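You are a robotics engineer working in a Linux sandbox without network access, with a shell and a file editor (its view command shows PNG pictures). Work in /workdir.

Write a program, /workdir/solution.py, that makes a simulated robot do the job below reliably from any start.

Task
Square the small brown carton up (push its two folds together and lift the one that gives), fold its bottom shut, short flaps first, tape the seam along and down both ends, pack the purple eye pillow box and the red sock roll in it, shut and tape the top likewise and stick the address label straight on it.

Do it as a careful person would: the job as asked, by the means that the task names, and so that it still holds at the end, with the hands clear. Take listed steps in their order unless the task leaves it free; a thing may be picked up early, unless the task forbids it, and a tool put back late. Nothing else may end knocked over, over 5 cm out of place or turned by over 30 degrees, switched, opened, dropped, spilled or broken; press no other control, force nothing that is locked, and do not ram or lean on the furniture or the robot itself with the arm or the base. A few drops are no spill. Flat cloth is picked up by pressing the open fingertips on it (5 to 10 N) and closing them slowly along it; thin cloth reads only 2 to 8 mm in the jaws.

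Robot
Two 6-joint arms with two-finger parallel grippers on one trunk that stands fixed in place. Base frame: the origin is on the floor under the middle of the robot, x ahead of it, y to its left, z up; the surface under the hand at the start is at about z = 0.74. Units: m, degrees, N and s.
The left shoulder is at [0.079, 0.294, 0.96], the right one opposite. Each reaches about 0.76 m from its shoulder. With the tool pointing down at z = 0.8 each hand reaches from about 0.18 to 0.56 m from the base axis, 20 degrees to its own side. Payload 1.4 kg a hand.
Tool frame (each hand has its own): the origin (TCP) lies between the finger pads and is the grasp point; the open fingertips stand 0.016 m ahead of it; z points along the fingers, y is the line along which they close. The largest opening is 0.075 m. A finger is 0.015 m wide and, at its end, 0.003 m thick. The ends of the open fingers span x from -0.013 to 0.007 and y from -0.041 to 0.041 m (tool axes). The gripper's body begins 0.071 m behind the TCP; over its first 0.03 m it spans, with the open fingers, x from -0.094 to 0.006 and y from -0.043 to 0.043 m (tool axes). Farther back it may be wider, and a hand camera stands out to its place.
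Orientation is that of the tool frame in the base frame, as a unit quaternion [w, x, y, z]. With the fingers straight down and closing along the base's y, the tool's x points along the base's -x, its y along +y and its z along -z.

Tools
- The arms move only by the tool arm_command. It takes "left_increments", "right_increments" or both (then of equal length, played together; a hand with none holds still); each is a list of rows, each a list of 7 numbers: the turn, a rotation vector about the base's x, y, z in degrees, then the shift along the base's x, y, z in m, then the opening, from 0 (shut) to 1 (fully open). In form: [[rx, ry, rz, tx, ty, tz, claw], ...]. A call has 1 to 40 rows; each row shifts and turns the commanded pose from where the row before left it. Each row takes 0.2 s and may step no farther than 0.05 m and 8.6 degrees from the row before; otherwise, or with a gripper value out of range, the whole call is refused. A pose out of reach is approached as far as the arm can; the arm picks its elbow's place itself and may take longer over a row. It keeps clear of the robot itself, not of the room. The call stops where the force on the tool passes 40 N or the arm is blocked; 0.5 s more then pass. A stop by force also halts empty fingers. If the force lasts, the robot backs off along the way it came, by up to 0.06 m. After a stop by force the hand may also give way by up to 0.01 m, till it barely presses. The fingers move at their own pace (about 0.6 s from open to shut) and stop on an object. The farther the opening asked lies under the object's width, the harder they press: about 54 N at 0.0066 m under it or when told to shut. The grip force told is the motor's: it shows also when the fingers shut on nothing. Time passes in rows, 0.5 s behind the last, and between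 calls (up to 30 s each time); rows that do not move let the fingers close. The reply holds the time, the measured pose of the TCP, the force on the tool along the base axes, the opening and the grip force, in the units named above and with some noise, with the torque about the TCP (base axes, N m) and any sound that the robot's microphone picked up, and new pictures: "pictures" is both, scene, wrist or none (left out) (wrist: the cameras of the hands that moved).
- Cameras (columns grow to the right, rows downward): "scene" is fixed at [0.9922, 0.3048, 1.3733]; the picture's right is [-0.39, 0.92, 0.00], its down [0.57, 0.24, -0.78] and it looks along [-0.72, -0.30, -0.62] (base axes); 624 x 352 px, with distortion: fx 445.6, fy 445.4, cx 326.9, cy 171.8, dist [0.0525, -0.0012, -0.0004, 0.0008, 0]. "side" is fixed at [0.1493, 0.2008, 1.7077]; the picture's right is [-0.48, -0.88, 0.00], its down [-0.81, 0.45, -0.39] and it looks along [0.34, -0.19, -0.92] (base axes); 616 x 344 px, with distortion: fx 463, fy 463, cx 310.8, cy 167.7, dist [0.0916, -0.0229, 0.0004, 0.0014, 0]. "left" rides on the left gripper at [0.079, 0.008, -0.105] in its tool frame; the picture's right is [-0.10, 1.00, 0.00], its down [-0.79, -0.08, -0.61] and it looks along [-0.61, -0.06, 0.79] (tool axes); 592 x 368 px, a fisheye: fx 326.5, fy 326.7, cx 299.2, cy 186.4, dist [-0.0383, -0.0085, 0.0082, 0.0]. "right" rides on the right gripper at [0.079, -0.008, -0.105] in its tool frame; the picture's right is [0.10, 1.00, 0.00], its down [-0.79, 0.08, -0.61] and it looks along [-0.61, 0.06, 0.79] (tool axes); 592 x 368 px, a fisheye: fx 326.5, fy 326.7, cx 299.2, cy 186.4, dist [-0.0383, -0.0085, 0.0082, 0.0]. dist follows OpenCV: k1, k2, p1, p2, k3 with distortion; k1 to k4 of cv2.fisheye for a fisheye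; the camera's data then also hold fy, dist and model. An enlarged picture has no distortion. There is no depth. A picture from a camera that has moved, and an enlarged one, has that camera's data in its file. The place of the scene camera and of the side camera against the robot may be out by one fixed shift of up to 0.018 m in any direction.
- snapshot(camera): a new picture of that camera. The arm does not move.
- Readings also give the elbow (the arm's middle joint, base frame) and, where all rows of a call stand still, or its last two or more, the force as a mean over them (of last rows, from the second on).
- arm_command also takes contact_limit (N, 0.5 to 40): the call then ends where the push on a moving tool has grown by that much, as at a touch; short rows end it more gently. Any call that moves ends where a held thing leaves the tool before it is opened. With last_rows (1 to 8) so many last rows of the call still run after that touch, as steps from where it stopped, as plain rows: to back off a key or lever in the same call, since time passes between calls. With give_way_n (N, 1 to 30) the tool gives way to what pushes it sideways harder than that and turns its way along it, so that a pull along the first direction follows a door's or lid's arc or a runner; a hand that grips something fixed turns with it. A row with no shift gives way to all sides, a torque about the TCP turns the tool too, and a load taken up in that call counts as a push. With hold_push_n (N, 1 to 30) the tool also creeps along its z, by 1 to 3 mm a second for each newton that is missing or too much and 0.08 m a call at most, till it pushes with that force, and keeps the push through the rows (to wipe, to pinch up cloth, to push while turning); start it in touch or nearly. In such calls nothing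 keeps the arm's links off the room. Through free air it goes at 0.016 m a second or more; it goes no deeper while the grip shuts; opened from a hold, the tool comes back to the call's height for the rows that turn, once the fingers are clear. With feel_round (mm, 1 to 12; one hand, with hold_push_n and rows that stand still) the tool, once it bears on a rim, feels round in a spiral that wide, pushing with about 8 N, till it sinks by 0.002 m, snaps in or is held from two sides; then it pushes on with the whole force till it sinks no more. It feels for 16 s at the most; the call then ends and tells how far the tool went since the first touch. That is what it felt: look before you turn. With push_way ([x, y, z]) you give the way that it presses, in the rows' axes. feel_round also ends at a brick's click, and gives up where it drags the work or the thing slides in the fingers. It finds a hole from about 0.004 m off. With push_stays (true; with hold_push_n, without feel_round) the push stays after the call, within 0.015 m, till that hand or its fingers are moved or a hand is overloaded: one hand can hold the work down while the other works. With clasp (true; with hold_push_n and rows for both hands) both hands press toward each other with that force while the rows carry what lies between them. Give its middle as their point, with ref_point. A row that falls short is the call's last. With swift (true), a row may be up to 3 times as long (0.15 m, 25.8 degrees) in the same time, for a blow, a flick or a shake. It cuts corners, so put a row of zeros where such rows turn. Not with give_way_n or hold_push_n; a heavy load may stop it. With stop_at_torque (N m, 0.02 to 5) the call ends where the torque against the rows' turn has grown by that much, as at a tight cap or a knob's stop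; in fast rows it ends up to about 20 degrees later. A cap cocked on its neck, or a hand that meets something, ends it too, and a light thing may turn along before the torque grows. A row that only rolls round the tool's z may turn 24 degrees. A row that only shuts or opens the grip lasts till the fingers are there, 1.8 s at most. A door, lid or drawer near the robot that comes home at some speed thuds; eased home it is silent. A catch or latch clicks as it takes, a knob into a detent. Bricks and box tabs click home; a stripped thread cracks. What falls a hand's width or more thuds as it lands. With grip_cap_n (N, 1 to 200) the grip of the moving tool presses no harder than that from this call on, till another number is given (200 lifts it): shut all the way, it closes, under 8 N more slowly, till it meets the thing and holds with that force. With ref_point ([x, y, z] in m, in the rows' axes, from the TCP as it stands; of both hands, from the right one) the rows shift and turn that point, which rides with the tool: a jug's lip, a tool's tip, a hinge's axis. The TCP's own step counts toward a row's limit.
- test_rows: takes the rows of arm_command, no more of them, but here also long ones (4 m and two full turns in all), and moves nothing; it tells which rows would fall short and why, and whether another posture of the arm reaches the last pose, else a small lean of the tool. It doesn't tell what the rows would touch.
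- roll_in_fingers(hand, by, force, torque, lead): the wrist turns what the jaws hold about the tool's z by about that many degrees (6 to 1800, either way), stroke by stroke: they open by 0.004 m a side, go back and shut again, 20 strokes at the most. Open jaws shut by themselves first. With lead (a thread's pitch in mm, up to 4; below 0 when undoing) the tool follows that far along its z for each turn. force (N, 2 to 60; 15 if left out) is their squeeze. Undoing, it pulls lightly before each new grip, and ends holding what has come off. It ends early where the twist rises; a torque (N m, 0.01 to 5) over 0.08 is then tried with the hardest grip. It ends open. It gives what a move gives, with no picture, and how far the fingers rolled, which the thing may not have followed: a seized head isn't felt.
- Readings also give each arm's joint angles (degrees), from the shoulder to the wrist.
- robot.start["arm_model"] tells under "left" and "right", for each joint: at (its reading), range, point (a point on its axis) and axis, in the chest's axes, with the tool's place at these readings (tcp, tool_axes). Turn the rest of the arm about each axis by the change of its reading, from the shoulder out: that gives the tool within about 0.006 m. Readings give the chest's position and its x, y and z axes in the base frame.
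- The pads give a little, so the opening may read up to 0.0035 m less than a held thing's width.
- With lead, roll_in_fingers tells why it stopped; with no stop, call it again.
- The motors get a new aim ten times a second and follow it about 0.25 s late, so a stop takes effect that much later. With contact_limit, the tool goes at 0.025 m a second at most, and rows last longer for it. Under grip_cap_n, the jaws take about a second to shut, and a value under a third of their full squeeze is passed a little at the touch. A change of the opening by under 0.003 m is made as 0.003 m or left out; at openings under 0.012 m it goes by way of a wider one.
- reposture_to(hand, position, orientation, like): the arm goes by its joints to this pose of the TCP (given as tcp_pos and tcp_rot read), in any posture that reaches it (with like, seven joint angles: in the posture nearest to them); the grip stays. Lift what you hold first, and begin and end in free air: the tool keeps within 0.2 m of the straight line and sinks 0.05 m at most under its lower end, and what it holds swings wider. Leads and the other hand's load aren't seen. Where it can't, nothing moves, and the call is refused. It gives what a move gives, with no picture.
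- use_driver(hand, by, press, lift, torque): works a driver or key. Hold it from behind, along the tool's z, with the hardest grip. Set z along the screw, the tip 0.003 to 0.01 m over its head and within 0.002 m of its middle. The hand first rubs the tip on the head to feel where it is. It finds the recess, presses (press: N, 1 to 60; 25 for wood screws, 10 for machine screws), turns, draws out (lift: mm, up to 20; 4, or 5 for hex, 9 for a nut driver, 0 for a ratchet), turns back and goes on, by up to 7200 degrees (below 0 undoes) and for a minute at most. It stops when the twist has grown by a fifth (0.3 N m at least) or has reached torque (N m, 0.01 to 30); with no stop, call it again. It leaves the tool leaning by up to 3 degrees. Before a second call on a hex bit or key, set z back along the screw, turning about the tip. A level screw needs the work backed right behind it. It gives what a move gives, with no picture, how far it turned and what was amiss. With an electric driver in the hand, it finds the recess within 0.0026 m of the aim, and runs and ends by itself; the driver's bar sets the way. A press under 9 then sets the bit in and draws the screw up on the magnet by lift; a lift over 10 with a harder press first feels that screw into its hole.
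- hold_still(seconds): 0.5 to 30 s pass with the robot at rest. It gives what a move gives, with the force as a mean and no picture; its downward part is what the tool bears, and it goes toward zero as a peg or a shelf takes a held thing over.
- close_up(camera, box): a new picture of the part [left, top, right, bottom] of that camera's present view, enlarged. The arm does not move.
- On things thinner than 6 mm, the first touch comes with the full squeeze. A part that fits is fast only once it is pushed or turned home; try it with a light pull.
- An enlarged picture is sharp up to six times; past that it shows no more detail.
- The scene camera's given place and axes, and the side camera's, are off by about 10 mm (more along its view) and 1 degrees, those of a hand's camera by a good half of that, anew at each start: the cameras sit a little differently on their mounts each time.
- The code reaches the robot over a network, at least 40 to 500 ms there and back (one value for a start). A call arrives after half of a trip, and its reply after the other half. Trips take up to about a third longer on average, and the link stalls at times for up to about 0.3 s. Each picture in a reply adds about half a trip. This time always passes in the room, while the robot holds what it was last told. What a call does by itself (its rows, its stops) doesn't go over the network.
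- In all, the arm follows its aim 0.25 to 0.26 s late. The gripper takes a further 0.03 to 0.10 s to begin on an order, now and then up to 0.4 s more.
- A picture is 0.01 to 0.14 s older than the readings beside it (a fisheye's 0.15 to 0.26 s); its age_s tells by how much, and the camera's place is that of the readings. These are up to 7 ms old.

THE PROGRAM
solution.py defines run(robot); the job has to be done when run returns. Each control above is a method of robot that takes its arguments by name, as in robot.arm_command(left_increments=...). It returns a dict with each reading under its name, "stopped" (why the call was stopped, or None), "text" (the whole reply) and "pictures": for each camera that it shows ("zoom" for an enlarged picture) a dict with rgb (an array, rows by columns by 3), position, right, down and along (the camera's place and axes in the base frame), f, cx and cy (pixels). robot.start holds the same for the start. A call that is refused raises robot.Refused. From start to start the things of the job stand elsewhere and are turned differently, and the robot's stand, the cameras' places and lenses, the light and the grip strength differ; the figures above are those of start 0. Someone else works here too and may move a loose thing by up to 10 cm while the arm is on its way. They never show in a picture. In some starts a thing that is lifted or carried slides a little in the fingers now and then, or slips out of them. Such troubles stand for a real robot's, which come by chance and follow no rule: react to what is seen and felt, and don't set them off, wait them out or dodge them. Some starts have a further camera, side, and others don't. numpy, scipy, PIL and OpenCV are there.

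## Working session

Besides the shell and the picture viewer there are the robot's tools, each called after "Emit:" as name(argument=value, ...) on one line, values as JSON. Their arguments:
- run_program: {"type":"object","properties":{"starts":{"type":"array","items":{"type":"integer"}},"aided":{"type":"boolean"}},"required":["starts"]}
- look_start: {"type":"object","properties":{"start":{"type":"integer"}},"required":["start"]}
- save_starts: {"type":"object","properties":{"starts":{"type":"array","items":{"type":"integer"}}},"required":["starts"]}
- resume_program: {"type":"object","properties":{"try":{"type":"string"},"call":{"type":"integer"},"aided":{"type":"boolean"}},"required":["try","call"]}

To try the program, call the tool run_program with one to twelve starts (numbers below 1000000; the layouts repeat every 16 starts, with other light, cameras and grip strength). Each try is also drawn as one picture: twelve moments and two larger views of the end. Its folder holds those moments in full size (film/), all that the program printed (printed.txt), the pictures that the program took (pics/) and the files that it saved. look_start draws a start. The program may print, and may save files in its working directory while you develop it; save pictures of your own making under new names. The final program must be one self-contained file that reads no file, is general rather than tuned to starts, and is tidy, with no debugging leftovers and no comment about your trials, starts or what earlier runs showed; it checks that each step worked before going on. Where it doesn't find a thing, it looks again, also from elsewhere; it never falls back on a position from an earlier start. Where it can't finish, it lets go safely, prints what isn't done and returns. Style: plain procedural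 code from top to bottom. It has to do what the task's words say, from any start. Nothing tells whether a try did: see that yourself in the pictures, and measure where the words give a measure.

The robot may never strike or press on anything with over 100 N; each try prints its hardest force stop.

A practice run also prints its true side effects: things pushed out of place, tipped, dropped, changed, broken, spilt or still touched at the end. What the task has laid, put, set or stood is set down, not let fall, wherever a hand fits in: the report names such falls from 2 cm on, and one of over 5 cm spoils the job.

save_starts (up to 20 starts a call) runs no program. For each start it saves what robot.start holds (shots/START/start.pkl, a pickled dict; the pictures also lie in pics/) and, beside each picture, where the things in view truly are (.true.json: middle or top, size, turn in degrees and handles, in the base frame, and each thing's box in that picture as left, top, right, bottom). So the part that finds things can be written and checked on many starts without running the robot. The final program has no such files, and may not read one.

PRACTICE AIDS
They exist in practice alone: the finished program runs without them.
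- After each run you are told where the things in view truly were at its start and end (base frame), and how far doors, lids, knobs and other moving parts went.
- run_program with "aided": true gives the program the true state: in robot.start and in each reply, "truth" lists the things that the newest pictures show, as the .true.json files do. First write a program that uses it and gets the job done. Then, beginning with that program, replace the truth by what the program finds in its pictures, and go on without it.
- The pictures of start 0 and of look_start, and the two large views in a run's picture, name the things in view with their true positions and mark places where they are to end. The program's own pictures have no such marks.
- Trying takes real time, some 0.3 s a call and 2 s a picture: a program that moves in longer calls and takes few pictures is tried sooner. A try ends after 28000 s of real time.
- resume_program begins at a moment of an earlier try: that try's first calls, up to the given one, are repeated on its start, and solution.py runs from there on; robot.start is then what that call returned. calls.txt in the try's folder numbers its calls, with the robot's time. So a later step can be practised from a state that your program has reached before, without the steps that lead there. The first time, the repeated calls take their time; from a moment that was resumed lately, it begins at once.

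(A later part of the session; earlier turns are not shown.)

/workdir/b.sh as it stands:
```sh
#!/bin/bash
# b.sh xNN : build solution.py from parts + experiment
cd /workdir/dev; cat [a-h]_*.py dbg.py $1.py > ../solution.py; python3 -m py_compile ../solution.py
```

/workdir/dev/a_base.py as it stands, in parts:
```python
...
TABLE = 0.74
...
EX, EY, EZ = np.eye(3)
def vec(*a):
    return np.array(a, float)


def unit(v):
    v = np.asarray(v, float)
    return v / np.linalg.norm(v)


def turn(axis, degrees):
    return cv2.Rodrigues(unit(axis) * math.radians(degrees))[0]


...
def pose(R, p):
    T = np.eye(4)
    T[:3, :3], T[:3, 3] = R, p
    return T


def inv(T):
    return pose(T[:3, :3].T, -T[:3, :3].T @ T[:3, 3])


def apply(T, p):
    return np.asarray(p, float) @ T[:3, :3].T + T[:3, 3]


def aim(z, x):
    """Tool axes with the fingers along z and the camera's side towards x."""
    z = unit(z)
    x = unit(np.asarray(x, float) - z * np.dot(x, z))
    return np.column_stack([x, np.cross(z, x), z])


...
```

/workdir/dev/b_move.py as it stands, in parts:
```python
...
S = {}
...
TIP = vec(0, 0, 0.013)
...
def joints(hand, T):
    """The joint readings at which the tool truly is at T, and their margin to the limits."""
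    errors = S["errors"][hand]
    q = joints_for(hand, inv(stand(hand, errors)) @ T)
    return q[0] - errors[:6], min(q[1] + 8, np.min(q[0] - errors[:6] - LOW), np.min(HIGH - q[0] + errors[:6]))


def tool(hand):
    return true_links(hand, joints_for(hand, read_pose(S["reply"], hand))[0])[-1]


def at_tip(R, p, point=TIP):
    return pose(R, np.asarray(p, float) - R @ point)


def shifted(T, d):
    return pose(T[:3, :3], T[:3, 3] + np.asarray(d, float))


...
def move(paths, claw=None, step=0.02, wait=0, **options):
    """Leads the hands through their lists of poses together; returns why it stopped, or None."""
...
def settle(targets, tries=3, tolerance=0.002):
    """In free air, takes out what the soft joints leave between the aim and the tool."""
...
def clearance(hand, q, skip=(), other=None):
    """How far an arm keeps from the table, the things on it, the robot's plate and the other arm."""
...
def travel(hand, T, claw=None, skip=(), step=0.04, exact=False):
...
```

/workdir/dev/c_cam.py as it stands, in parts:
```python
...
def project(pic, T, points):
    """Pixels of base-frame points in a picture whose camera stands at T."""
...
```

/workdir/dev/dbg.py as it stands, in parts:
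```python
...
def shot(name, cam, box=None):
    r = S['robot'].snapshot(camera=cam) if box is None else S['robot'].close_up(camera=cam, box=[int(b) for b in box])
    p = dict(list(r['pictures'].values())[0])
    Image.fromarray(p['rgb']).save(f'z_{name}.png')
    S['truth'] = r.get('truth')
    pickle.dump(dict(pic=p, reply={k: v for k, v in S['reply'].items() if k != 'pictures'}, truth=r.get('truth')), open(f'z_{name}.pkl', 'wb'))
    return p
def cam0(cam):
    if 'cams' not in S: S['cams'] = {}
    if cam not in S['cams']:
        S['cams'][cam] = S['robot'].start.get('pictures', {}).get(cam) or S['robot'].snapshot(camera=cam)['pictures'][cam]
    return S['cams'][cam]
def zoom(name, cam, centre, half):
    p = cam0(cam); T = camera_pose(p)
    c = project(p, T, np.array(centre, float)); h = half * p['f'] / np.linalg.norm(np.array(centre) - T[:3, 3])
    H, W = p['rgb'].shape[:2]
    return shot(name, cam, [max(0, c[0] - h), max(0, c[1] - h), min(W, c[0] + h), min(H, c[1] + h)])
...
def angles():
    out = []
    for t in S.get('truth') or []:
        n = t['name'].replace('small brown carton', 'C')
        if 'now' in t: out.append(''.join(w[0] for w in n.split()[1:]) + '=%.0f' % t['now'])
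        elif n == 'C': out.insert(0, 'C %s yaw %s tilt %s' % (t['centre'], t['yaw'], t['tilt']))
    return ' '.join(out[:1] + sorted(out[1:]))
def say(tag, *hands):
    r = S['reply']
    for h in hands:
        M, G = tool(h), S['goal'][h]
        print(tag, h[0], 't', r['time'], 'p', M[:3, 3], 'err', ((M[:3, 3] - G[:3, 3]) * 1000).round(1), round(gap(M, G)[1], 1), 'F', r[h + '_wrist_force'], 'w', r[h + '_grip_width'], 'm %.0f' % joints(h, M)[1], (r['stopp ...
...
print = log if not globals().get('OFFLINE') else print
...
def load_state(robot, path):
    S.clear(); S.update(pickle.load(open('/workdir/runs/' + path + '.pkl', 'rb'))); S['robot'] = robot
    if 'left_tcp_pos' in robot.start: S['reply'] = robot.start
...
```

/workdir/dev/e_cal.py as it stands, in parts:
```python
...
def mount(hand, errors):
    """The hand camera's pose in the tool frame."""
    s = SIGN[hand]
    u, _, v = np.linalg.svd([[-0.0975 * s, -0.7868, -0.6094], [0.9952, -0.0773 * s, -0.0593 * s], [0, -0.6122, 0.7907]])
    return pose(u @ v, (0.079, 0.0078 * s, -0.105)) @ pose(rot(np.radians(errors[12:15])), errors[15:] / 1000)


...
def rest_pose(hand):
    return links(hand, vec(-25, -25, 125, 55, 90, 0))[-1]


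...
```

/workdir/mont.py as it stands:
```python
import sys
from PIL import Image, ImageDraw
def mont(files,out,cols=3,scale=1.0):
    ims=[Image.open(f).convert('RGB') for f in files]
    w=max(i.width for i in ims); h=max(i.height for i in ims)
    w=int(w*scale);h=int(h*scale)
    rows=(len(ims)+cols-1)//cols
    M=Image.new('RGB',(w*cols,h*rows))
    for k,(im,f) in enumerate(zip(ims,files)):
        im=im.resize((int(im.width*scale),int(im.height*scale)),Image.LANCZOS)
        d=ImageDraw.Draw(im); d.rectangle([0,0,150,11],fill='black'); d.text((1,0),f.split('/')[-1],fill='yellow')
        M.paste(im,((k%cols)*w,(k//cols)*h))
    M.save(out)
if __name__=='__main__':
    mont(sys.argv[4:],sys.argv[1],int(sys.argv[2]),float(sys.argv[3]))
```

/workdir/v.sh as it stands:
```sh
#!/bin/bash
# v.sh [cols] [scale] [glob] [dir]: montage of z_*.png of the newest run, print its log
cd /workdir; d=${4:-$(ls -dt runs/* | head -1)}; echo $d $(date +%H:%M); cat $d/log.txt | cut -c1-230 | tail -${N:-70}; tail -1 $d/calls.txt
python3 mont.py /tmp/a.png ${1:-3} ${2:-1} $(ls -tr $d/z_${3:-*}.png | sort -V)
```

```bash
cd /workdir; ./v.sh 3 0.6
```

```text
runs/011_start0 20:49
pre l t 93.3 p [0.4305 0.1433 0.7627] err [ 0.5 -0.4 -0.5] 0.3 F [-3.6, -0.1, 2.1] w 0.0 m 53 
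pre r t 93.3 p [ 0.4296 -0.2649  0.761 ] err [-0.4  0.2 -1.2] 0.4 F [1.4, -0.5, -1.2] w 0.0 m 44 
down l t 95.1 p [0.4287 0.1426 0.7515] err [-1.3 -1.1 13.4] 1.7 F [-6.0, 2.3, 6.4] w 0.0 m 54 
down r t 95.1 p [ 0.4294 -0.2648  0.7609] err [-0.6  0.3 -1.3] 0.4 F [0.9, -0.1, -0.8] w 0.0 m 45 
[0.4285 0.1357 0.7405] [ 0.4293 -0.2567  0.7507]
in l t 97.0 p [0.4294 0.1386 0.7521] err [-0.6 14.9 14. ] 2.5 F [-5.0, 7.7, 9.3] w 0.0 m 54 
in r t 97.0 p [ 0.429  -0.2458  0.7563] err [-1.  -5.7 -6.9] 1.0 F [4.6, -3.5, -1.1] w 0.0 m 48 
[0.4293 0.1318 0.741 ] [ 0.4289 -0.2378  0.746 ]
C [0.44, 0.022, 0.742] yaw -90.0 tilt 0 bbf=0 btf=0 bw=178 fbf=0 ftf=0 lbf=0 ltf=0 lw=2 rtf=-0
up l t 99.7 p [0.4295 0.1373 0.7525] err [-0.5 23.6 14.3] 3.1 F [-1.0, 11.2, 11.8] w 0.0 m 53 
up r t 99.7 p [ 0.4325 -0.2429  0.7881] err [  2.5 -12.8 -10. ] 2.3 F [3.1, -4.2, -2.7] w 0.0 m 45 
C [0.441, 0.023, 0.75] yaw -89.0 tilt 4 bbf=0 btf=0 bw=178 fbf=-0 ftf=0 lbf=0 ltf=0 lw=2 rtf=-0
2 l t 101.5 p [0.4294 0.1365 0.7524] err [-0.6 31.5 14.4] 4.2 F [-0.3, 14.2, 13.2] w 0.0 m 53 
2 r t 101.5 p [ 0.4336 -0.2418  0.7885] err [  3.6 -22.4 -12.4] 4.3 F [6.4, -9.7, 0.9] w 0.0 m 46 
C [0.441, 0.023, 0.75] yaw -89.0 tilt 4 bbf=0 btf=0 bw=178 fbf=-0 ftf=-0 lbf=0 ltf=0 lw=2 rtf=-0
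3 l t 103.1 p [0.4289 0.1358 0.7523] err [-1.1 39.5 14.5] 5.5 F [-4.4, 16.5, 14.8] w 0.0 m 53 
3 r t 103.1 p [ 0.4359 -0.2404  0.7891] err [  5.9 -31.8 -14.6] 6.3 F [4.6, -10.1, -0.9] w 0.0 m 47 
C [0.442, 0.023, 0.749] yaw -89.0 tilt 4 bbf=0 btf=0 bw=177 fbf=-0 ftf=-0 lbf=0 ltf=0 lw=3 rtf=-0
4 l t 104.7 p [0.4348 0.133  0.7525] err [ 4.8 45.5 14.9] 6.5 F [-1.4, 16.8, 14.3] w 0.0 m 55 
4 r t 104.7 p [ 0.4376 -0.2403  0.7871] err [  7.6 -42.4 -19.4] 8.9 F [1.7, -13.6, -0.3] w 0.0 m 48 
C [0.444, 0.02, 0.742] yaw -89.0 tilt 0 bbf=0 btf=0 bw=168 fbf=0 ftf=0 lbf=0 ltf=0 lw=12 rtf=-0
5 l t 106.4 p [0.4363 0.1305 0.7522] err [ 6.3 51.7 14.8] 7.7 F [-5.5, 18.8, 15.1] w 0.0 m 55 
5 r t 106.4 p [ 0.4408 -0.241   0.7877] err [ 10.8 -53.8 -21.6] 11.3 F [5.2, -17.0, 0.8] w 0.0 m 49 
C [0.446, 0.018, 0.742] yaw -89.0 tilt 0 bbf=0 btf=0 bw=168 fbf=0 ftf=0 lbf=0 ltf=0 lw=12 rtf=-0
6 l t 108.0 p [0.4384 0.1284 0.7524] err [ 8.4 58.3 15.2] 8.9 F [-5.0, 21.7, 19.0] w 0.0 m 56 
6 r t 108.0 p [ 0.4471 -0.2411  0.7886] err [ 17.1 -64.8 -23.4] 13.8 F [0.2, -19.5, 2.3] w 0.0 m 51 
C [0.45, 0.017, 0.742] yaw -88.0 tilt 0 bbf=0 btf=0 bw=167 fbf=0 ftf=0 lbf=0 ltf=0 lw=13 rtf=-0
7 l t 109.7 p [0.4392 0.1267 0.7521] err [ 9.2 65.3 15.2] 10.4 F [-5.9, 25.5, 20.7] w 0.0 m 56 
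7 r t 109.7 p [ 0.4554 -0.2408  0.7885] err [ 25.4 -75.2 -26.2] 16.4 F [6.2, -23.1, 1.4] w 0.0 m 53 
C [0.453, 0.016, 0.742] yaw -87.0 tilt 0 bbf=0 btf=0 bw=167 fbf=0 ftf=0 lbf=0 ltf=0 lw=13 rtf=-0
8 l t 111.4 p [0.4409 0.1248 0.7522] err [10.9 72.2 15.5] 11.8 F [-2.2, 25.9, 22.9] w 0.0 m 56 
8 r t 111.4 p [ 0.4653 -0.2404  0.7896] err [ 35.3 -85.6 -27.9] 19.1 F [4.0, -25.0, 2.4] w 0.0 m 56 
C [0.458, 0.015, 0.742] yaw -85.0 tilt 0 bbf=0 btf=0 bw=167 fbf=0 ftf=0 lbf=0 ltf=0 lw=13 rtf=-0
67 111.5 s close_up
```

View /tmp/a.png

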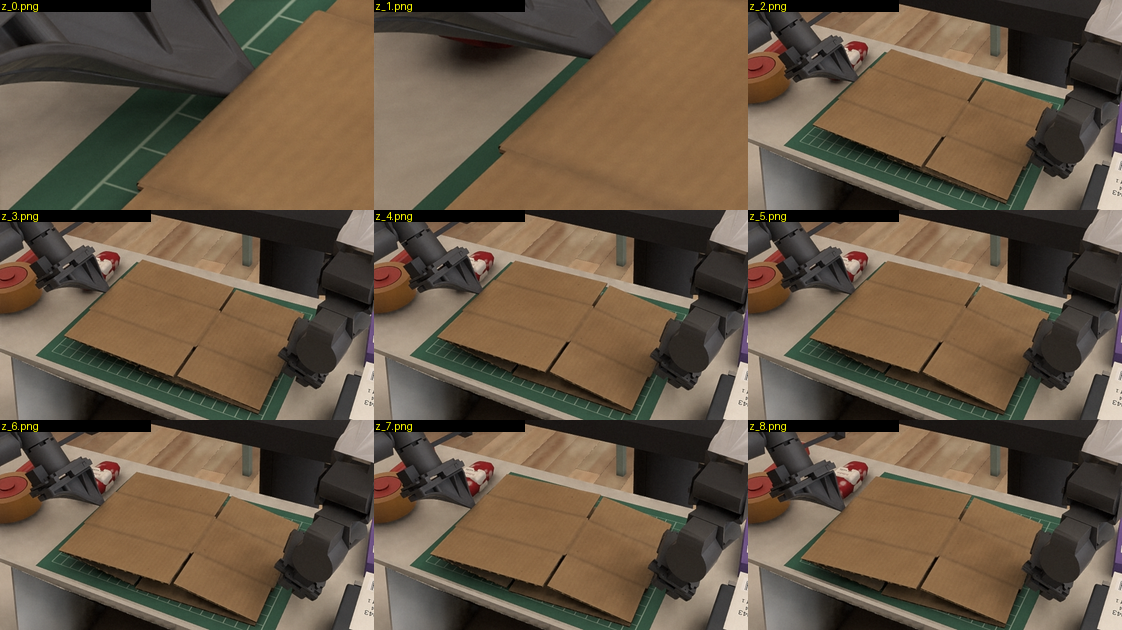

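```bash
cd /workdir
cat > dev/x07.py <<'EOF'
def tip(h): return apply(tool(h),TIP)
def run(robot):
    load_state(robot,'007_start0/state'); cam0('scene')
    S['things'].pop('clutter')
    c=vec(0.43,0.015,0.74)
    RL=aim((0,-0.7,-1),-EX); RR=aim((0,1,-1),-EX)
    L=at_tip(RL,c+(0,0.11+0.012,0.012)); R=at_tip(RR,c+(0,-0.26-0.016,0.014))
    travel('left',shifted(L,(0,0,0.08)),0.0); travel('right',shifted(R,(0,0,0.08)),0.09)
    move({'left':L,'right':R}); settle({'left':L,'right':R}); say('pre','left','right')
    L=shifted(L,(0,0,-0.025)); R=shifted(R,(0,0,-0.02))
    move({'left':L,'right':R},step=0.005); say('down','left','right'); print(tip('left'),tip('right'))
    L=shifted(L,(0,-0.02,0)); R=shifted(R,(0,0.035,0))
    move({'left':L,'right':R},step=0.005); say('in','left','right'); print(tip('left'),tip('right'))
    zoom('0','scene',(0.43,-0.245,0.75),0.04); print(angles())
    L=shifted(L,(0,-0.01,0)); R=shifted(R,(0,0.01,0.05)); move({'left':L,'right':R},step=0.005); say('up','left','right')
    zoom('1','scene',c+(0,-0.06,0.05),0.2); print(angles())
    L=at_tip(turn(EX,-5)@L[:3,:3],apply(L,TIP)+(0,-0.025,0)); R=at_tip(turn(EX,5)@R[:3,:3],apply(R,TIP)+(0,0.03,0.012))
    move({'left':L,'right':R},step=0.005,wait=3); say('squeeze','left','right')
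    zoom(2,'scene',c+(0,-0.06,0.05),0.2); print(angles())
    y0=tip('left')[1]-0.005-0.22
    L=at_tip(RL,(0.43,tip('left')[1]-0.012,0.727))
    a=math.radians(25)
    move({'left':L,'right':at_tip(RR,(0.43,y0-0.15*math.cos(a)+0.01,0.742+0.15*math.sin(a)))},step=0.005); say('ease','left','right')
    zoom(3,'scene',c+(0,-0.06,0.05),0.2); print(angles())
    k=4
    for y,z in ((-0.105,0.1),(-0.06,0.105),(-0.005,0.105),(0.02,0.105)):
        move({'right':at_tip(RR,(0.43,y0+y,0.742+z))},step=0.008); say(k,'left','right')
        zoom(k,'scene',c+(0,-0.06,0.05),0.2); print(angles()); k+=1
    move({'right':shifted(S['goal']['right'],(0,-0.12,0.0))})
    zoom(k,'scene',c+(0,-0.06,0.05),0.2); print(angles()); k+=1
    robot.hold_still(seconds=10)
    zoom(k,'scene',c+(0,-0.06,0.05),0.2); print(angles()); k+=1
EOF
./b.sh x07
```

```text
(no output)
```

Emit:
resume_program(try="007_start0", call=39, aided=true)

```text
start 0: the program ran to its end; ended at 126 s after 27 calls; force stops 0; side effects: mail carton right is still touched; mail carton back is still touched; mail carton left is still touched; picture: runs/012_start0/film.png
truly, at the start (base frame, m): small brown carton middle [0.44, 0.015, 0.742], turned -90.0 degrees; purple eye pillow box middle [0.338, 0.28, 0.758], turned -84.0 degrees; small brown carton inside top [0.395, 0.015, 0.818], turned -90.0 degrees; red sock roll middle [0.37, -0.32, 0.76], turned -86.0 degrees; address label middle [0.52, 0.305, 0.815], turned -90.0 degrees; small brown carton back bottom flap middle [0.351, -0.135, 0.751], turned to 0.0 degrees (shut 90.0, open 0.0); small brown carton back wall middle [0.44, -0.135, 0.751], turned to 178.0 degrees (shut 90.0, open 0.0); small brown carton front bottom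 flap middle [0.351, 0.015, 0.742], turned to 0.0 degrees (shut 90.0, open 0.0); small brown carton left bottom flap middle [0.355, 0.05, 0.748], turned to 0.0 degrees (shut 90.0, open 0.0); small brown carton left wall middle [0.44, 0.05, 0.748], turned to 2.0 degrees (shut 90.0, open 0.0); label feeder middle [0.546, 0.305, 0.777], turned -90.0 degrees; small brown carton back top flap middle [0.529, -0.135, 0.751], turned to 0.0 degrees (shut 90.0, open 0.0); small brown carton right top flap middle [0.525, -0.17, 0.744], turned to -0.0 degrees (shut 90.0, open 0.0); small brown carton left top flap middle [0.525, 0.05, 0.748], turned to 0.0 degrees (shut 90.0, open 0.0); small brown carton front top flap middle [0.529, 0.015, 0.742], turned to 0.0 degrees (shut 90.0, open 0.0); red tape gun middle [0.459, -0.448, 0.769], turned 5.0 degrees
truly, at the end (base frame, m): small brown carton middle [0.443, 0.015, 0.742], turned -91.0 degrees; purple eye pillow box middle [0.338, 0.28, 0.758], turned -84.0 degrees; small brown carton inside top [0.398, 0.016, 0.818], turned -91.0 degrees; red sock roll middle [0.364, -0.32, 0.76], turned -86.0 degrees; address label middle [0.52, 0.305, 0.815], turned -90.0 degrees; small brown carton left wall middle [0.443, 0.076, 0.8], turned to 47.4 degrees (shut 90.0, open 0.0); small brown carton right wall middle [0.441, -0.147, 0.798], turned to 47.3 degrees (shut 90.0, open 0.0); small brown carton left bottom flap middle [0.358, 0.077, 0.8], turned to 0.0 degrees (shut 90.0, open 0.0); small brown carton right bottom flap middle [0.356, -0.146, 0.797], turned to -0.0 degrees (shut 90.0, open 0.0); small brown carton left top flap middle [0.528, 0.075, 0.8], turned to 0.0 degrees (shut 90.0, open 0.0); small brown carton back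 wall middle [0.441, -0.086, 0.856], turned to 132.7 degrees (shut 90.0, open 0.0); small brown carton right top flap middle [0.526, -0.148, 0.797], turned to -0.0 degrees (shut 90.0, open 0.0); small brown carton front bottom flap middle [0.354, 0.016, 0.742], turned to 0.3 degrees (shut 90.0, open 0.0); small brown carton back bottom flap middle [0.353, -0.085, 0.856], turned to -0.0 degrees (shut 90.0, open 0.0); small brown carton front top flap middle [0.531, 0.014, 0.742], turned to 0.0 degrees (shut 90.0, open 0.0); small brown carton back top flap middle [0.53, -0.087, 0.856], turned to 0.0 degrees (shut 90.0, open 0.0)
truly, parts that move: small brown carton back bottom flap turns from 90 (shut) to 0 (open) degrees: 0 at the start, 0 to 0 on the way, -0 at the end; small brown carton back wall turns from 90 (shut) to 0 (open) degrees: 178 at the start, 77.6 to 178 on the way, 132.7 at the end; small brown carton front bottom flap turns from 90 (shut) to 0 (open) degrees: 0 at the start, 0 to 0.3 on the way, 0.3 at the end; small brown carton left bottom flap turns from 90 (shut) to 0 (open) degrees: 0 at the start, 0 to 0 on the way, 0 at the end; small brown carton left wall turns from 90 (shut) to 0 (open) degrees: 2 at the start, 2 to 102.4 on the way, 47.4 at the end; small brown carton back top flap turns from 90 (shut) to 0 (open) degrees: 0 at the start, 0 to 0 on the way, 0 at the end; small brown carton right top flap turns from 90 (shut) to 0 (open) degrees: -0 at the start, -0 to -0 on the way, -0 at the end; small brown carton left top flap turns from 90 (shut) to 0 (open) degrees: 0 at the start, 0 to 0 on the way, 0 at the end
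```

```bash
cd /workdir; ./v.sh 4 0.5
```

```text
runs/012_start0 20:53
pre l t 90.6 p [0.4301 0.1434 0.763 ] err [ 0.1 -1.1  0.4] 0.3 F [-0.2, -0.2, 1.3] w 0.0 m 52 
pre r t 90.6 p [ 0.43   -0.2701  0.7613] err [-0.   0.1 -1.9] 0.3 F [-2.2, -0.3, 0.6] w 0.0071 m 41 
down l t 92.3 p [0.4291 0.1428 0.751 ] err [-0.9 -1.7 13.4] 1.6 F [-4.8, 2.4, 7.0] w 0.0 m 51 
down r t 92.3 p [ 0.4277 -0.2693  0.7534] err [-2.3  0.9 10.2] 0.9 F [-4.4, 0.9, 5.8] w 0.0071 m 41 
[0.429  0.135  0.7405] [ 0.4276 -0.26    0.7443]
in l t 94.5 p [0.4313 0.136  0.7515] err [ 1.3 11.6 13.9] 2.5 F [-2.0, 8.6, 9.8] w 0.0 m 51 
in r t 94.5 p [ 0.4339 -0.2529  0.7537] err [  3.9 -17.7  10.5] 2.6 F [2.7, -9.7, 7.4] w 0.0071 m 46 
[0.4313 0.1284 0.741 ] [ 0.4341 -0.2439  0.7443]
C [0.44, 0.019, 0.742] yaw -90.0 tilt 0 bbf=0 btf=0 bw=178 fbf=0 ftf=0 lbf=0 ltf=0 lw=2 rtf=-0
up l t 97.8 p [0.4311 0.1351 0.7516] err [ 1.1 20.6 14. ] 2.7 F [-2.5, 12.0, 12.7] w 0.0 m 52 
up r t 97.8 p [ 0.4328 -0.2499  0.7738] err [  2.8 -24.7 -19.4] 5.0 F [2.6, -8.6, -2.7] w 0.0065 m 46 
C [0.44, 0.019, 0.747] yaw -90.0 tilt 3 bbf=0 btf=0 bw=178 fbf=-0 ftf=-0 lbf=0 ltf=0 lw=2 rtf=-0
squeeze l t 100.8 p [0.4346 0.131  0.7515] err [ 4.6 40.7 14.5] 5.4 F [-2.1, 18.0, 14.9] w 0.0 m 52 
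squeeze r t 100.8 p [ 0.4396 -0.2481  0.779 ] err [  9.6 -52.1 -25.4] 10.8 F [3.3, -17.9, -0.1] w 0.0061 m 48 
C [0.445, 0.016, 0.742] yaw -89.0 tilt 0 bbf=0 btf=0 bw=170 fbf=0 ftf=-0 lbf=0 ltf=0 lw=10 rtf=-0
ease l t 103.7 p [0.4348 0.1331 0.7514] err [ 4.8 14.2 13.7] 2.7 F [-0.5, 7.7, 10.6] w 0.0 m 52 
ease r t 103.7 p [ 0.4235 -0.252   0.7947] err [ -6.5 -15.3 -19.9] 5.1 F [-1.0, -3.6, -1.4] w 0.0068 m 39 
C [0.44, 0.016, 0.749] yaw -92.0 tilt 4 bbf=0 btf=0 bw=172 fbf=0 ftf=0 lbf=0 ltf=0 lw=8 rtf=-0
4 l t 105.9 p [0.4348 0.1331 0.7514] err [ 4.8 14.2 13.7] 2.6 F [-1.2, 8.5, 10.7] w 0.0 m 52 
4 r t 105.9 p [ 0.4302 -0.2426  0.834 ] err [  0.2 -26.8 -17.2] 5.0 F [0.3, -8.8, -1.2] w 0.0068 m 37 
C [0.442, 0.018, 0.761] yaw -91.0 tilt 10 bbf=0 btf=0 bw=172 fbf=0 ftf=0 lbf=0 ltf=0 lw=8 rtf=-0
5 l t 108.2 p [0.4351 0.1334 0.7513] err [ 5.1 14.5 13.7] 2.2 F [0.7, 9.1, 9.1] w 0.0 m 52 
5 r t 108.2 p [ 0.4329 -0.2024  0.8612] err [  2.9 -31.6   5.1] 4.8 F [0.9, -13.5, 9.7] w 0.0068 m 39 
C [0.443, 0.016, 0.742] yaw -91.0 tilt 0 bbf=-0 btf=0 bw=130 fbf=0 ftf=0 lbf=0 ltf=0 lw=50 rtf=-0 rw=50
6 l t 110.8 p [0.4351 0.1333 0.7514] err [ 5.1 14.4 13.8] 2.3 F [-0.6, 8.7, 9.4] w 0.0 m 52 
6 r t 110.8 p [ 0.4342 -0.1029  0.8942] err [ 4.2 12.9 38. ] 7.6 F [3.2, -0.8, 10.0] w 0.0078 m 37 
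C [0.443, 0.015, 0.743] yaw -91.0 tilt 1 bbf=-0 btf=0 bw=86 fbf=0 ftf=0 lbf=0 ltf=0 lw=94 rbf=-0 rtf=-0 rw=94
7 l t 112.6 p [0.435  0.1332 0.7514] err [ 5.  14.3 13.8] 2.3 F [0.8, 8.8, 9.5] w 0.0 m 52 
7 r t 112.6 p [ 0.4342 -0.0805  0.8919] err [ 4.2 10.3 35.7] 7.1 F [0.6, -3.0, 10.5] w 0.0078 m 39 
C [0.443, 0.015, 0.744] yaw -91.0 tilt 1 bbf=-0 btf=0 bw=78 fbf=0 ftf=0 lbf=0 ltf=0 lw=102 rbf=-0 rtf=-0 rw=102
C [0.442, 0.016, 0.742] yaw -91.0 tilt 0 bbf=-0 btf=0 bw=132 fbf=0 ftf=0 lbf=0 ltf=0 lw=48 rtf=-0 rw=48
C [0.443, 0.015, 0.742] yaw -91.0 tilt 0 bbf=-0 btf=0 bw=133 fbf=0 ftf=0 lbf=0 ltf=0 lw=47 rtf=-0 rw=47
66 126.1 s close_up
```

View /tmp/a.png

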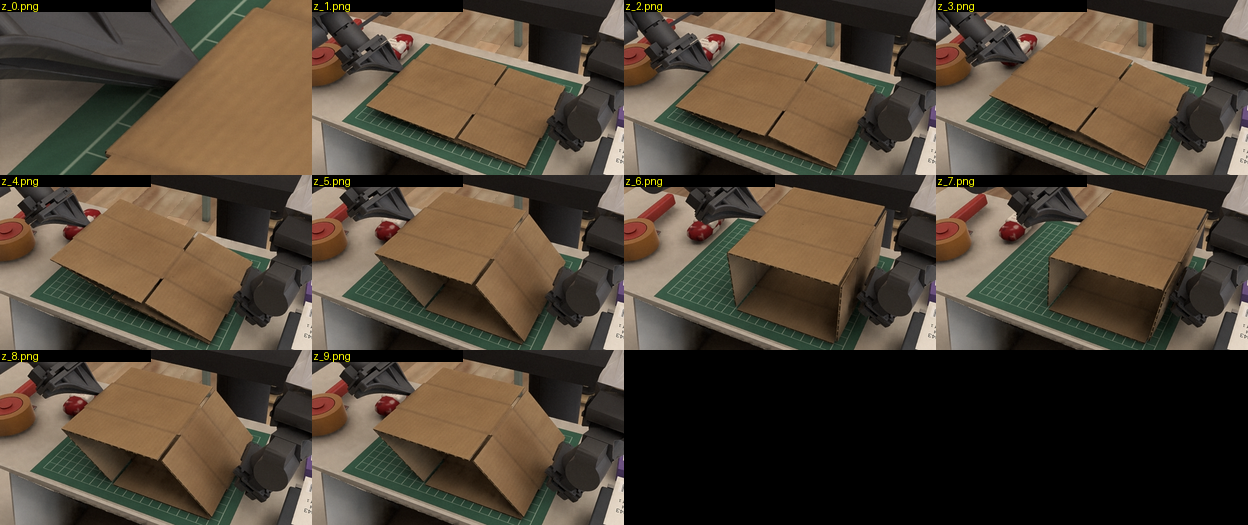

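```bash
cd /workdir; cat > dev/x08.py <<'EOF'
def tip(h): return apply(tool(h),TIP)
def run(robot):
    load_state(robot,'007_start0/state'); cam0('scene')
    S['things'].pop('clutter')
    c=vec(0.43,0.015,0.74)
    RL=aim((0,-0.7,-1),-EX); RR=aim((0,1,-1),-EX)
    L=at_tip(RL,c+(0,0.11+0.012,0.012)); R=at_tip(RR,c+(0,-0.26-0.016,0.014))
    travel('left',shifted(L,(0,0,0.08)),0.0); travel('right',shifted(R,(0,0,0.08)),0.09)
    move({'left':L,'right':R}); settle({'left':L,'right':R}); say('pre','left','right')
    L=shifted(L,(0,0,-0.025)); R=shifted(R,(0,0,-0.02))
    move({'left':L,'right':R},step=0.005)
    L=shifted(L,(0,-0.02,0)); R=shifted(R,(0,0.035,0))
    move({'left':L,'right':R},step=0.005)
    L=shifted(L,(0,-0.01,0)); R=shifted(R,(0,0.01,0.05)); move({'left':L,'right':R},step=0.005)
    L=at_tip(turn(EX,-5)@L[:3,:3],apply(L,TIP)+(0,-0.025,0)); R=at_tip(turn(EX,5)@R[:3,:3],apply(R,TIP)+(0,0.03,0.012))
    move({'left':L,'right':R},step=0.005,wait=3); say('squeeze','left','right')
    y0=tip('left')[1]-0.004-0.22
    def arc(a,r=0.15,R=RR,z=0): a=math.radians(a); return at_tip(R,(0.43,y0-r*math.cos(a),0.742+r*math.sin(a)+z))
    L=at_tip(RL,(0.43,tip('left')[1]-0.015,0.727))
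    move({'left':L,'right':[arc(30,0.115,z=0.03),arc(45,0.13,z=0.02),arc(60,0.135,z=0.01),arc(75,0.135),arc(90,0.135),arc(100,0.135)]},step=0.008); say('up','left','right')
    k=0; zoom(k,'scene',c+(0,0.03,0.05),0.22); print(angles()); k+=1
    move({'left':[shifted(L,(0,0.02,0.04)),shifted(L,(0,0.05,0.15))]}); travel('left',rest_pose('left'))
    zoom(k,'scene',c+(0,0.03,0.05),0.22); print(angles()); k+=1
    at=100
    for top in (125,145,165,175):
        move({'right':[arc(a,0.138) for a in np.linspace(at,top,6)[1:]]},step=0.01); say(top,'right')
        zoom(k,'scene',c+(0,0.03,0.05),0.22); print(angles()); k+=1
        move({'right':[arc(a,0.152,z=0.008) for a in np.linspace(top,70,8)[1:]]},step=0.012); say('back','right')
        zoom(k,'scene',c+(0,0.03,0.05),0.22); print(angles()); k+=1
        at=70
    move({'right':shifted(S['goal']['right'],(0,-0.1,0.0))})
    zoom(k,'scene',c+(0,0.03,0.05),0.22); print(angles()); k+=1
    robot.hold_still(seconds=20)
    zoom(k,'scene',c+(0,0.03,0.05),0.22); print(angles()); k+=1
EOF
./b.sh x08
```

```text
(no output)
```

Emit:
resume_program(try="007_start0", call=39, aided=true)

```text
start 0: the program ran to its end; ended at 178 s after 34 calls; force stops 0; side effects: none; picture: runs/013_start0/film.png
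truly, at the start (base frame, m): small brown carton middle [0.44, 0.015, 0.742], turned -90.0 degrees; purple eye pillow box middle [0.338, 0.28, 0.758], turned -84.0 degrees; small brown carton inside top [0.395, 0.015, 0.818], turned -90.0 degrees; red sock roll middle [0.37, -0.32, 0.76], turned -86.0 degrees; address label middle [0.52, 0.305, 0.815], turned -90.0 degrees; small brown carton back bottom flap middle [0.351, -0.135, 0.751], turned to 0.0 degrees (shut 90.0, open 0.0); small brown carton back wall middle [0.44, -0.135, 0.751], turned to 178.0 degrees (shut 90.0, open 0.0); small brown carton front bottom flap middle [0.351, 0.015, 0.742], turned to 0.0 degrees (shut 90.0, open 0.0); small brown carton left bottom flap middle [0.355, 0.05, 0.748], turned to 0.0 degrees (shut 90.0, open 0.0); small brown carton left wall middle [0.44, 0.05, 0.748], turned to 2.0 degrees (shut 90.0, open 0.0); label feeder middle [0.546, 0.305, 0.777], turned -90.0 degrees; small brown carton back top flap middle [0.529, -0.135, 0.751], turned to 0.0 degrees (shut 90.0, open 0.0); small brown carton right top flap middle [0.525, -0.17, 0.744], turned to -0.0 degrees (shut 90.0, open 0.0); small brown carton left top flap middle [0.525, 0.05, 0.748], turned to 0.0 degrees (shut 90.0, open 0.0); small brown carton front top flap middle [0.529, 0.015, 0.742], turned to 0.0 degrees (shut 90.0, open 0.0); red tape gun middle [0.459, -0.448, 0.769], turned 5.0 degrees
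truly, at the end (base frame, m): small brown carton middle [0.415, 0.144, 0.742], turned -100.0 degrees; purple eye pillow box middle [0.341, 0.301, 0.758], turned -97.0 degrees; small brown carton inside top [0.371, 0.152, 0.818], turned -100.0 degrees; red sock roll middle [0.366, -0.32, 0.76], turned -86.0 degrees; address label middle [0.52, 0.305, 0.815], turned -90.0 degrees; small brown carton left bottom flap middle [0.348, 0.255, 0.818], turned to 1.5 degrees (shut 90.0, open 0.0); red tape gun middle [0.459, -0.448, 0.769], turned 5.0 degrees; small brown carton left wall middle [0.432, 0.241, 0.818], turned to 79.6 degrees (shut 90.0, open 0.0); small brown carton back bottom flap middle [0.323, 0.133, 0.893], turned to 0.0 degrees (shut 90.0, open 0.0); small brown carton right top flap middle [0.478, 0.007, 0.817], turned to -0.0 degrees (shut 90.0, open 0.0); small brown carton right wall middle [0.394, 0.021, 0.817], turned to 79.5 degrees (shut 90.0, open 0.0); small brown carton back wall middle [0.411, 0.118, 0.893], turned to 100.5 degrees (shut 90.0, open 0.0); small brown carton right bottom flap middle [0.31, 0.035, 0.817], turned to -0.0 degrees (shut 90.0, open 0.0); small brown carton front bottom flap middle [0.328, 0.159, 0.742], turned to 0.1 degrees (shut 90.0, open 0.0); small brown carton left top flap middle [0.515, 0.226, 0.818], turned to 1.5 degrees (shut 90.0, open 0.0); label feeder middle [0.546, 0.305, 0.777], turned -90.0 degrees
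truly, parts that move: small brown carton back bottom flap turns from 90 (shut) to 0 (open) degrees: 0 at the start, 0 to 0 on the way, 0 at the end; small brown carton back wall turns from 90 (shut) to 0 (open) degrees: 178 at the start, 45 to 178 on the way, 100.5 at the end; small brown carton front bottom flap turns from 90 (shut) to 0 (open) degrees: 0 at the start, 0 to 0.1 on the way, 0.1 at the end; small brown carton left bottom flap turns from 90 (shut) to 0 (open) degrees: 0 at the start, 0 to 1.9 on the way, 1.5 at the end; small brown carton left wall turns from 90 (shut) to 0 (open) degrees: 2 at the start, 2 to 135 on the way, 79.6 at the end; small brown carton back top flap turns from 90 (shut) to 0 (open) degrees: 0 at the start, 0 to 0 on the way, 0 at the end; small brown carton right top flap turns from 90 (shut) to 0 (open) degrees: -0 at the start, -0 to -0 on the way, -0 at the end; small brown carton left top flap turns from 90 (shut) to 0 (open) degrees: 0 at the start, 0 to 4.8 on the way, 1.5 at the end
```

```bash
cd /workdir; ./v.sh 4 0.5
```

```text
runs/013_start0 20:55
pre l t 89.6 p [0.4297 0.1443 0.7623] err [-0.3 -0.2 -0.4] 0.2 F [-4.5, 0.4, 2.9] w 0.0 m 52 
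pre r t 89.6 p [ 0.4313 -0.2704  0.7626] err [ 1.3 -0.2 -0.6] 0.9 F [0.2, -0.9, 2.2] w 0.0071 m 40 
squeeze l t 99.0 p [0.4397 0.1312 0.7518] err [ 9.7 40.8 14.9] 5.5 F [-3.7, 17.1, 15.4] w 0.0 m 52 
squeeze r t 99.0 p [ 0.4382 -0.2479  0.7767] err [  8.2 -51.9 -27.7] 10.9 F [2.8, -17.8, 0.6] w 0.0061 m 49 
up l t 104.9 p [0.4401 0.1319 0.7516] err [10.1 15.8 14. ] 2.8 F [-3.5, 8.8, 9.0] w 0.0 m 53 
up r t 104.9 p [ 0.4301 -0.0841  0.8961] err [ 0.1  2.1 11.9] 2.3 F [1.1, -1.9, 4.5] w 0.0071 m 43 
C [0.437, 0.014, 0.743] yaw -91.0 tilt 1 bbf=0 btf=0 bw=79 fbf=0 ftf=0 lbf=0 ltf=0 lw=101 rbf=-0 rtf=-0 rw=101
C [0.434, 0.013, 0.742] yaw -89.0 tilt 0 bbf=0 btf=0 bw=79 fbf=0 ftf=0 lbf=0 ltf=1 lw=101 rbf=-0 rtf=-0 rw=101
125 r t 113.4 p [ 0.4266 -0.0268  0.8738] err [-3.4  3.6  9.5] 2.5 F [-4.0, -1.4, 3.4] w 0.0071 m 45 
C [0.434, 0.014, 0.742] yaw -89.0 tilt 0 bbf=0 btf=0 bw=56 fbf=0 ftf=0 lbf=0 ltf=1 lw=124 rbf=-0 rtf=-0 rw=124
back r t 117.5 p [ 0.4257 -0.1592  0.8972] err [-4.3  2.3 -4.8] 0.6 F [-7.1, 1.7, -0.6] w 0.0071 m 37 
C [0.433, 0.014, 0.742] yaw -89.0 tilt 0 bbf=0 btf=0 bw=112 fbf=0 ftf=0 lbf=0 ltf=1 lw=68 rtf=-0 rw=68
145 r t 122.7 p [0.426  0.0086 0.8612] err [-4.   5.2 30.8] 5.0 F [-7.3, -6.3, 11.4] w 0.0068 m 44 
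C [0.437, 0.02, 0.742] yaw -90.0 tilt 0 bbf=0 btf=0 bw=45 fbf=0 ftf=0 lbf=0 ltf=1 lw=135 rbf=-0 rtf=-0 rw=135
back r t 128.2 p [ 0.429  -0.1596  0.901 ] err [-1.   1.9 -1. ] 0.7 F [-3.9, 0.3, 0.4] w 0.0071 m 37 
C [0.433, 0.015, 0.742] yaw -90.0 tilt 0 bbf=0 btf=0 bw=99 fbf=0 ftf=0 lbf=0 ltf=1 lw=81 rtf=-0 rw=81
165 r t 134.5 p [0.4297 0.0098 0.786 ] err [ -0.3 -13.9  -0.9] 2.0 F [-2.1, -5.2, 3.0] w 0.0068 m 50 
C [0.426, 0.136, 0.742] yaw -94.0 tilt 0 bbf=0 btf=0 bw=90 fbf=0 ftf=0 lbf=2 ltf=3 lw=90 rbf=-0 rtf=-0 rw=90
back r t 140.1 p [ 0.4264 -0.1593  0.8976] err [-3.6  2.2 -4.4] 0.7 F [3.8, -1.7, 0.5] w 0.0071 m 37 
C [0.421, 0.139, 0.742] yaw -96.0 tilt 0 bbf=0 btf=0 bw=96 ftf=0 lbf=2 ltf=2 lw=84 rbf=-0 rtf=-0 rw=84
175 r t 147.2 p [0.4301 0.0123 0.7662] err [  0.1 -15.6   3. ] 2.5 F [-5.7, -8.2, 5.9] w 0.0071 m 50 
C [0.42, 0.141, 0.742] yaw -97.0 tilt 0 bbf=0 btf=0 bw=90 fbf=0 ftf=0 lbf=2 ltf=4 lw=90 rbf=-0 rtf=-0 rw=90
back r t 154.0 p [ 0.426  -0.1601  0.8988] err [-4.   1.5 -3.2] 0.9 F [-5.6, 0.2, -0.9] w 0.0071 m 36 
C [0.415, 0.144, 0.742] yaw -100.0 tilt 0 bbf=0 btf=0 bw=100 fbf=0 ftf=0 lbf=2 ltf=2 lw=80 rtf=-0 rw=80
C [0.415, 0.144, 0.742] yaw -100.0 tilt 0 bbf=0 btf=0 bw=100 fbf=0 lbf=2 ltf=2 lw=80 rtf=-0 rw=80
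C [0.415, 0.144, 0.742] yaw -100.0 tilt 0 bbf=0 btf=0 bw=100 fbf=0 lbf=2 ltf=2 lw=80 rtf=-0 rw=80
73 177.3 s close_up
```

View /tmp/a.png

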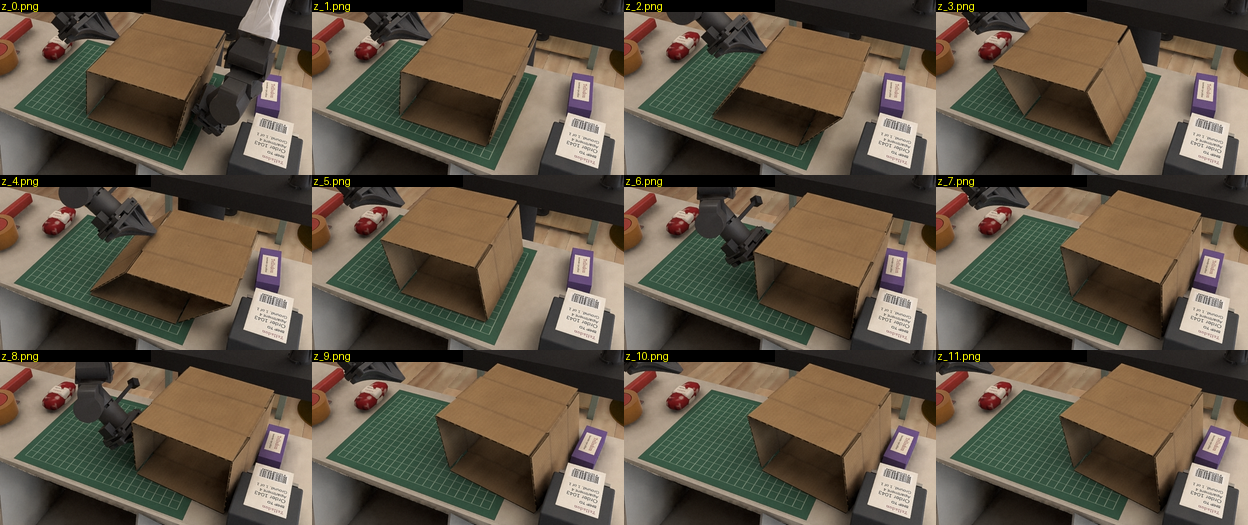

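```bash
cd /workdir
cat > dev/x09.py <<'EOF'
def cam_at(hand,eye,target,up):
    z=unit(np.array(target)-eye); x=unit(np.cross(z,up)); C=pose(np.column_stack([x,np.cross(z,x),z]),eye)
    return C@inv(mount(hand,S['errors'][hand]))
def run(robot):
    load_state(robot,'007_start0/state'); cam0('scene')
    g=vec(0.55,-0.44,0.77)
    S['things']['clutter']=[(pose(np.eye(3),(0.5,0,TABLE)),vec(0.3,0.8,0.06))]
    k=0
    for eye,up in (((0.5,-0.44,1.03),EX),((0.42,-0.28,0.96),EZ),((0.43,-0.58,0.96),EZ),((0.5,-0.25,0.9),EZ)):
        for d in np.arange(0,0.3,0.02):
            T=cam_at('right',vec(*eye)-(d,0,0),g+(0,0,-0.02),up)
            if joints('right',T)[1]>4 and clearance('right',joints('right',T)[0])>0.01: break
        else: print('no',eye); continue
        print(eye,d,joints('right',T))
        travel('right',T)
        p=shot(f'{k}','right'); k+=1
        C=tool('right')@mount('right',S['errors']['right']); c=project(p,C,g); h=0.1*p['f']/np.linalg.norm(g-C[:3,3])
        shot(f'{k}','right',[max(0,c[0]-h),max(0,c[1]-h*0.7),min(591,c[0]+h),min(367,c[1]+h*0.7)]); k+=1
    travel('right',rest_pose('right'))
    zoom(k,'scene',g,0.09); k+=1
    zoom(k,'side',g-(0.06,0,0),0.17); k+=1
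EOF
./b.sh x09
```

```text
(no output)
```

Emit:
resume_program(try="007_start0", call=39, aided=true)

```text
start 0: the program ran to its end; ended at 87 s after 6 calls; force stops 0; side effects: none; picture: runs/014_start0/film.png
truly, at the start (base frame, m): small brown carton middle [0.44, 0.015, 0.742], turned -90.0 degrees; purple eye pillow box middle [0.338, 0.28, 0.758], turned -84.0 degrees; small brown carton inside top [0.395, 0.015, 0.818], turned -90.0 degrees; red sock roll middle [0.37, -0.32, 0.76], turned -86.0 degrees; address label middle [0.52, 0.305, 0.815], turned -90.0 degrees; small brown carton back bottom flap middle [0.351, -0.135, 0.751], turned to 0.0 degrees (shut 90.0, open 0.0); small brown carton back wall middle [0.44, -0.135, 0.751], turned to 178.0 degrees (shut 90.0, open 0.0); small brown carton front bottom flap middle [0.351, 0.015, 0.742], turned to 0.0 degrees (shut 90.0, open 0.0); small brown carton left bottom flap middle [0.355, 0.05, 0.748], turned to 0.0 degrees (shut 90.0, open 0.0); small brown carton left wall middle [0.44, 0.05, 0.748], turned to 2.0 degrees (shut 90.0, open 0.0); label feeder middle [0.546, 0.305, 0.777], turned -90.0 degrees; small brown carton back top flap middle [0.529, -0.135, 0.751], turned to 0.0 degrees (shut 90.0, open 0.0); small brown carton right top flap middle [0.525, -0.17, 0.744], turned to -0.0 degrees (shut 90.0, open 0.0); small brown carton left top flap middle [0.525, 0.05, 0.748], turned to 0.0 degrees (shut 90.0, open 0.0); small brown carton front top flap middle [0.529, 0.015, 0.742], turned to 0.0 degrees (shut 90.0, open 0.0); red tape gun middle [0.459, -0.448, 0.769], turned 5.0 degrees
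truly, at the end (base frame, m): small brown carton middle [0.44, 0.015, 0.742], turned -90.0 degrees; purple eye pillow box middle [0.338, 0.28, 0.758], turned -84.0 degrees; small brown carton inside top [0.395, 0.015, 0.818], turned -90.0 degrees; red sock roll middle [0.37, -0.32, 0.76], turned -86.0 degrees; address label middle [0.52, 0.305, 0.815], turned -90.0 degrees; red tape gun middle [0.459, -0.448, 0.769], turned 5.0 degrees; small brown carton right bottom flap middle [0.355, -0.17, 0.744], turned to -0.0 degrees (shut 90.0, open 0.0); small brown carton back bottom flap middle [0.351, -0.135, 0.751], turned to 0.0 degrees (shut 90.0, open 0.0); label feeder middle [0.546, 0.305, 0.777], turned -90.0 degrees; small brown carton right wall middle [0.44, -0.17, 0.744], turned to 2.0 degrees (shut 90.0, open 0.0); small brown carton back wall middle [0.44, -0.135, 0.751], turned to 178.0 degrees (shut 90.0, open 0.0); small brown carton right top flap middle [0.525, -0.17, 0.744], turned to -0.0 degrees (shut 90.0, open 0.0); small brown carton left bottom flap middle [0.355, 0.05, 0.748], turned to 0.0 degrees (shut 90.0, open 0.0); small brown carton back top flap middle [0.529, -0.135, 0.751], turned to 0.0 degrees (shut 90.0, open 0.0)
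truly, parts that move: small brown carton back bottom flap turns from 90 (shut) to 0 (open) degrees: 0 at the start, 0 to 0 on the way, 0 at the end; small brown carton back wall turns from 90 (shut) to 0 (open) degrees: 178 at the start, 178 to 178 on the way, 178 at the end; small brown carton front bottom flap turns from 90 (shut) to 0 (open) degrees: 0 at the start, 0 to 0 on the way, 0 at the end; small brown carton left bottom flap turns from 90 (shut) to 0 (open) degrees: 0 at the start, 0 to 0 on the way, 0 at the end; small brown carton left wall turns from 90 (shut) to 0 (open) degrees: 2 at the start, 2 to 2 on the way, 2 at the end; small brown carton back top flap turns from 90 (shut) to 0 (open) degrees: 0 at the start, 0 to 0 on the way, 0 at the end; small brown carton right top flap turns from 90 (shut) to 0 (open) degrees: -0 at the start, -0 to -0 on the way, -0 at the end; small brown carton left top flap turns from 90 (shut) to 0 (open) degrees: 0 at the start, 0 to 0 on the way, 0 at the end
```

```bash
cd /workdir; ./v.sh 3 0.9
```

```text
runs/014_start0 20:56
no (0.5, -0.44, 1.03)
no (0.42, -0.28, 0.96)
no (0.43, -0.58, 0.96)
no (0.5, -0.25, 0.9)
45 87.0 s close_up
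```

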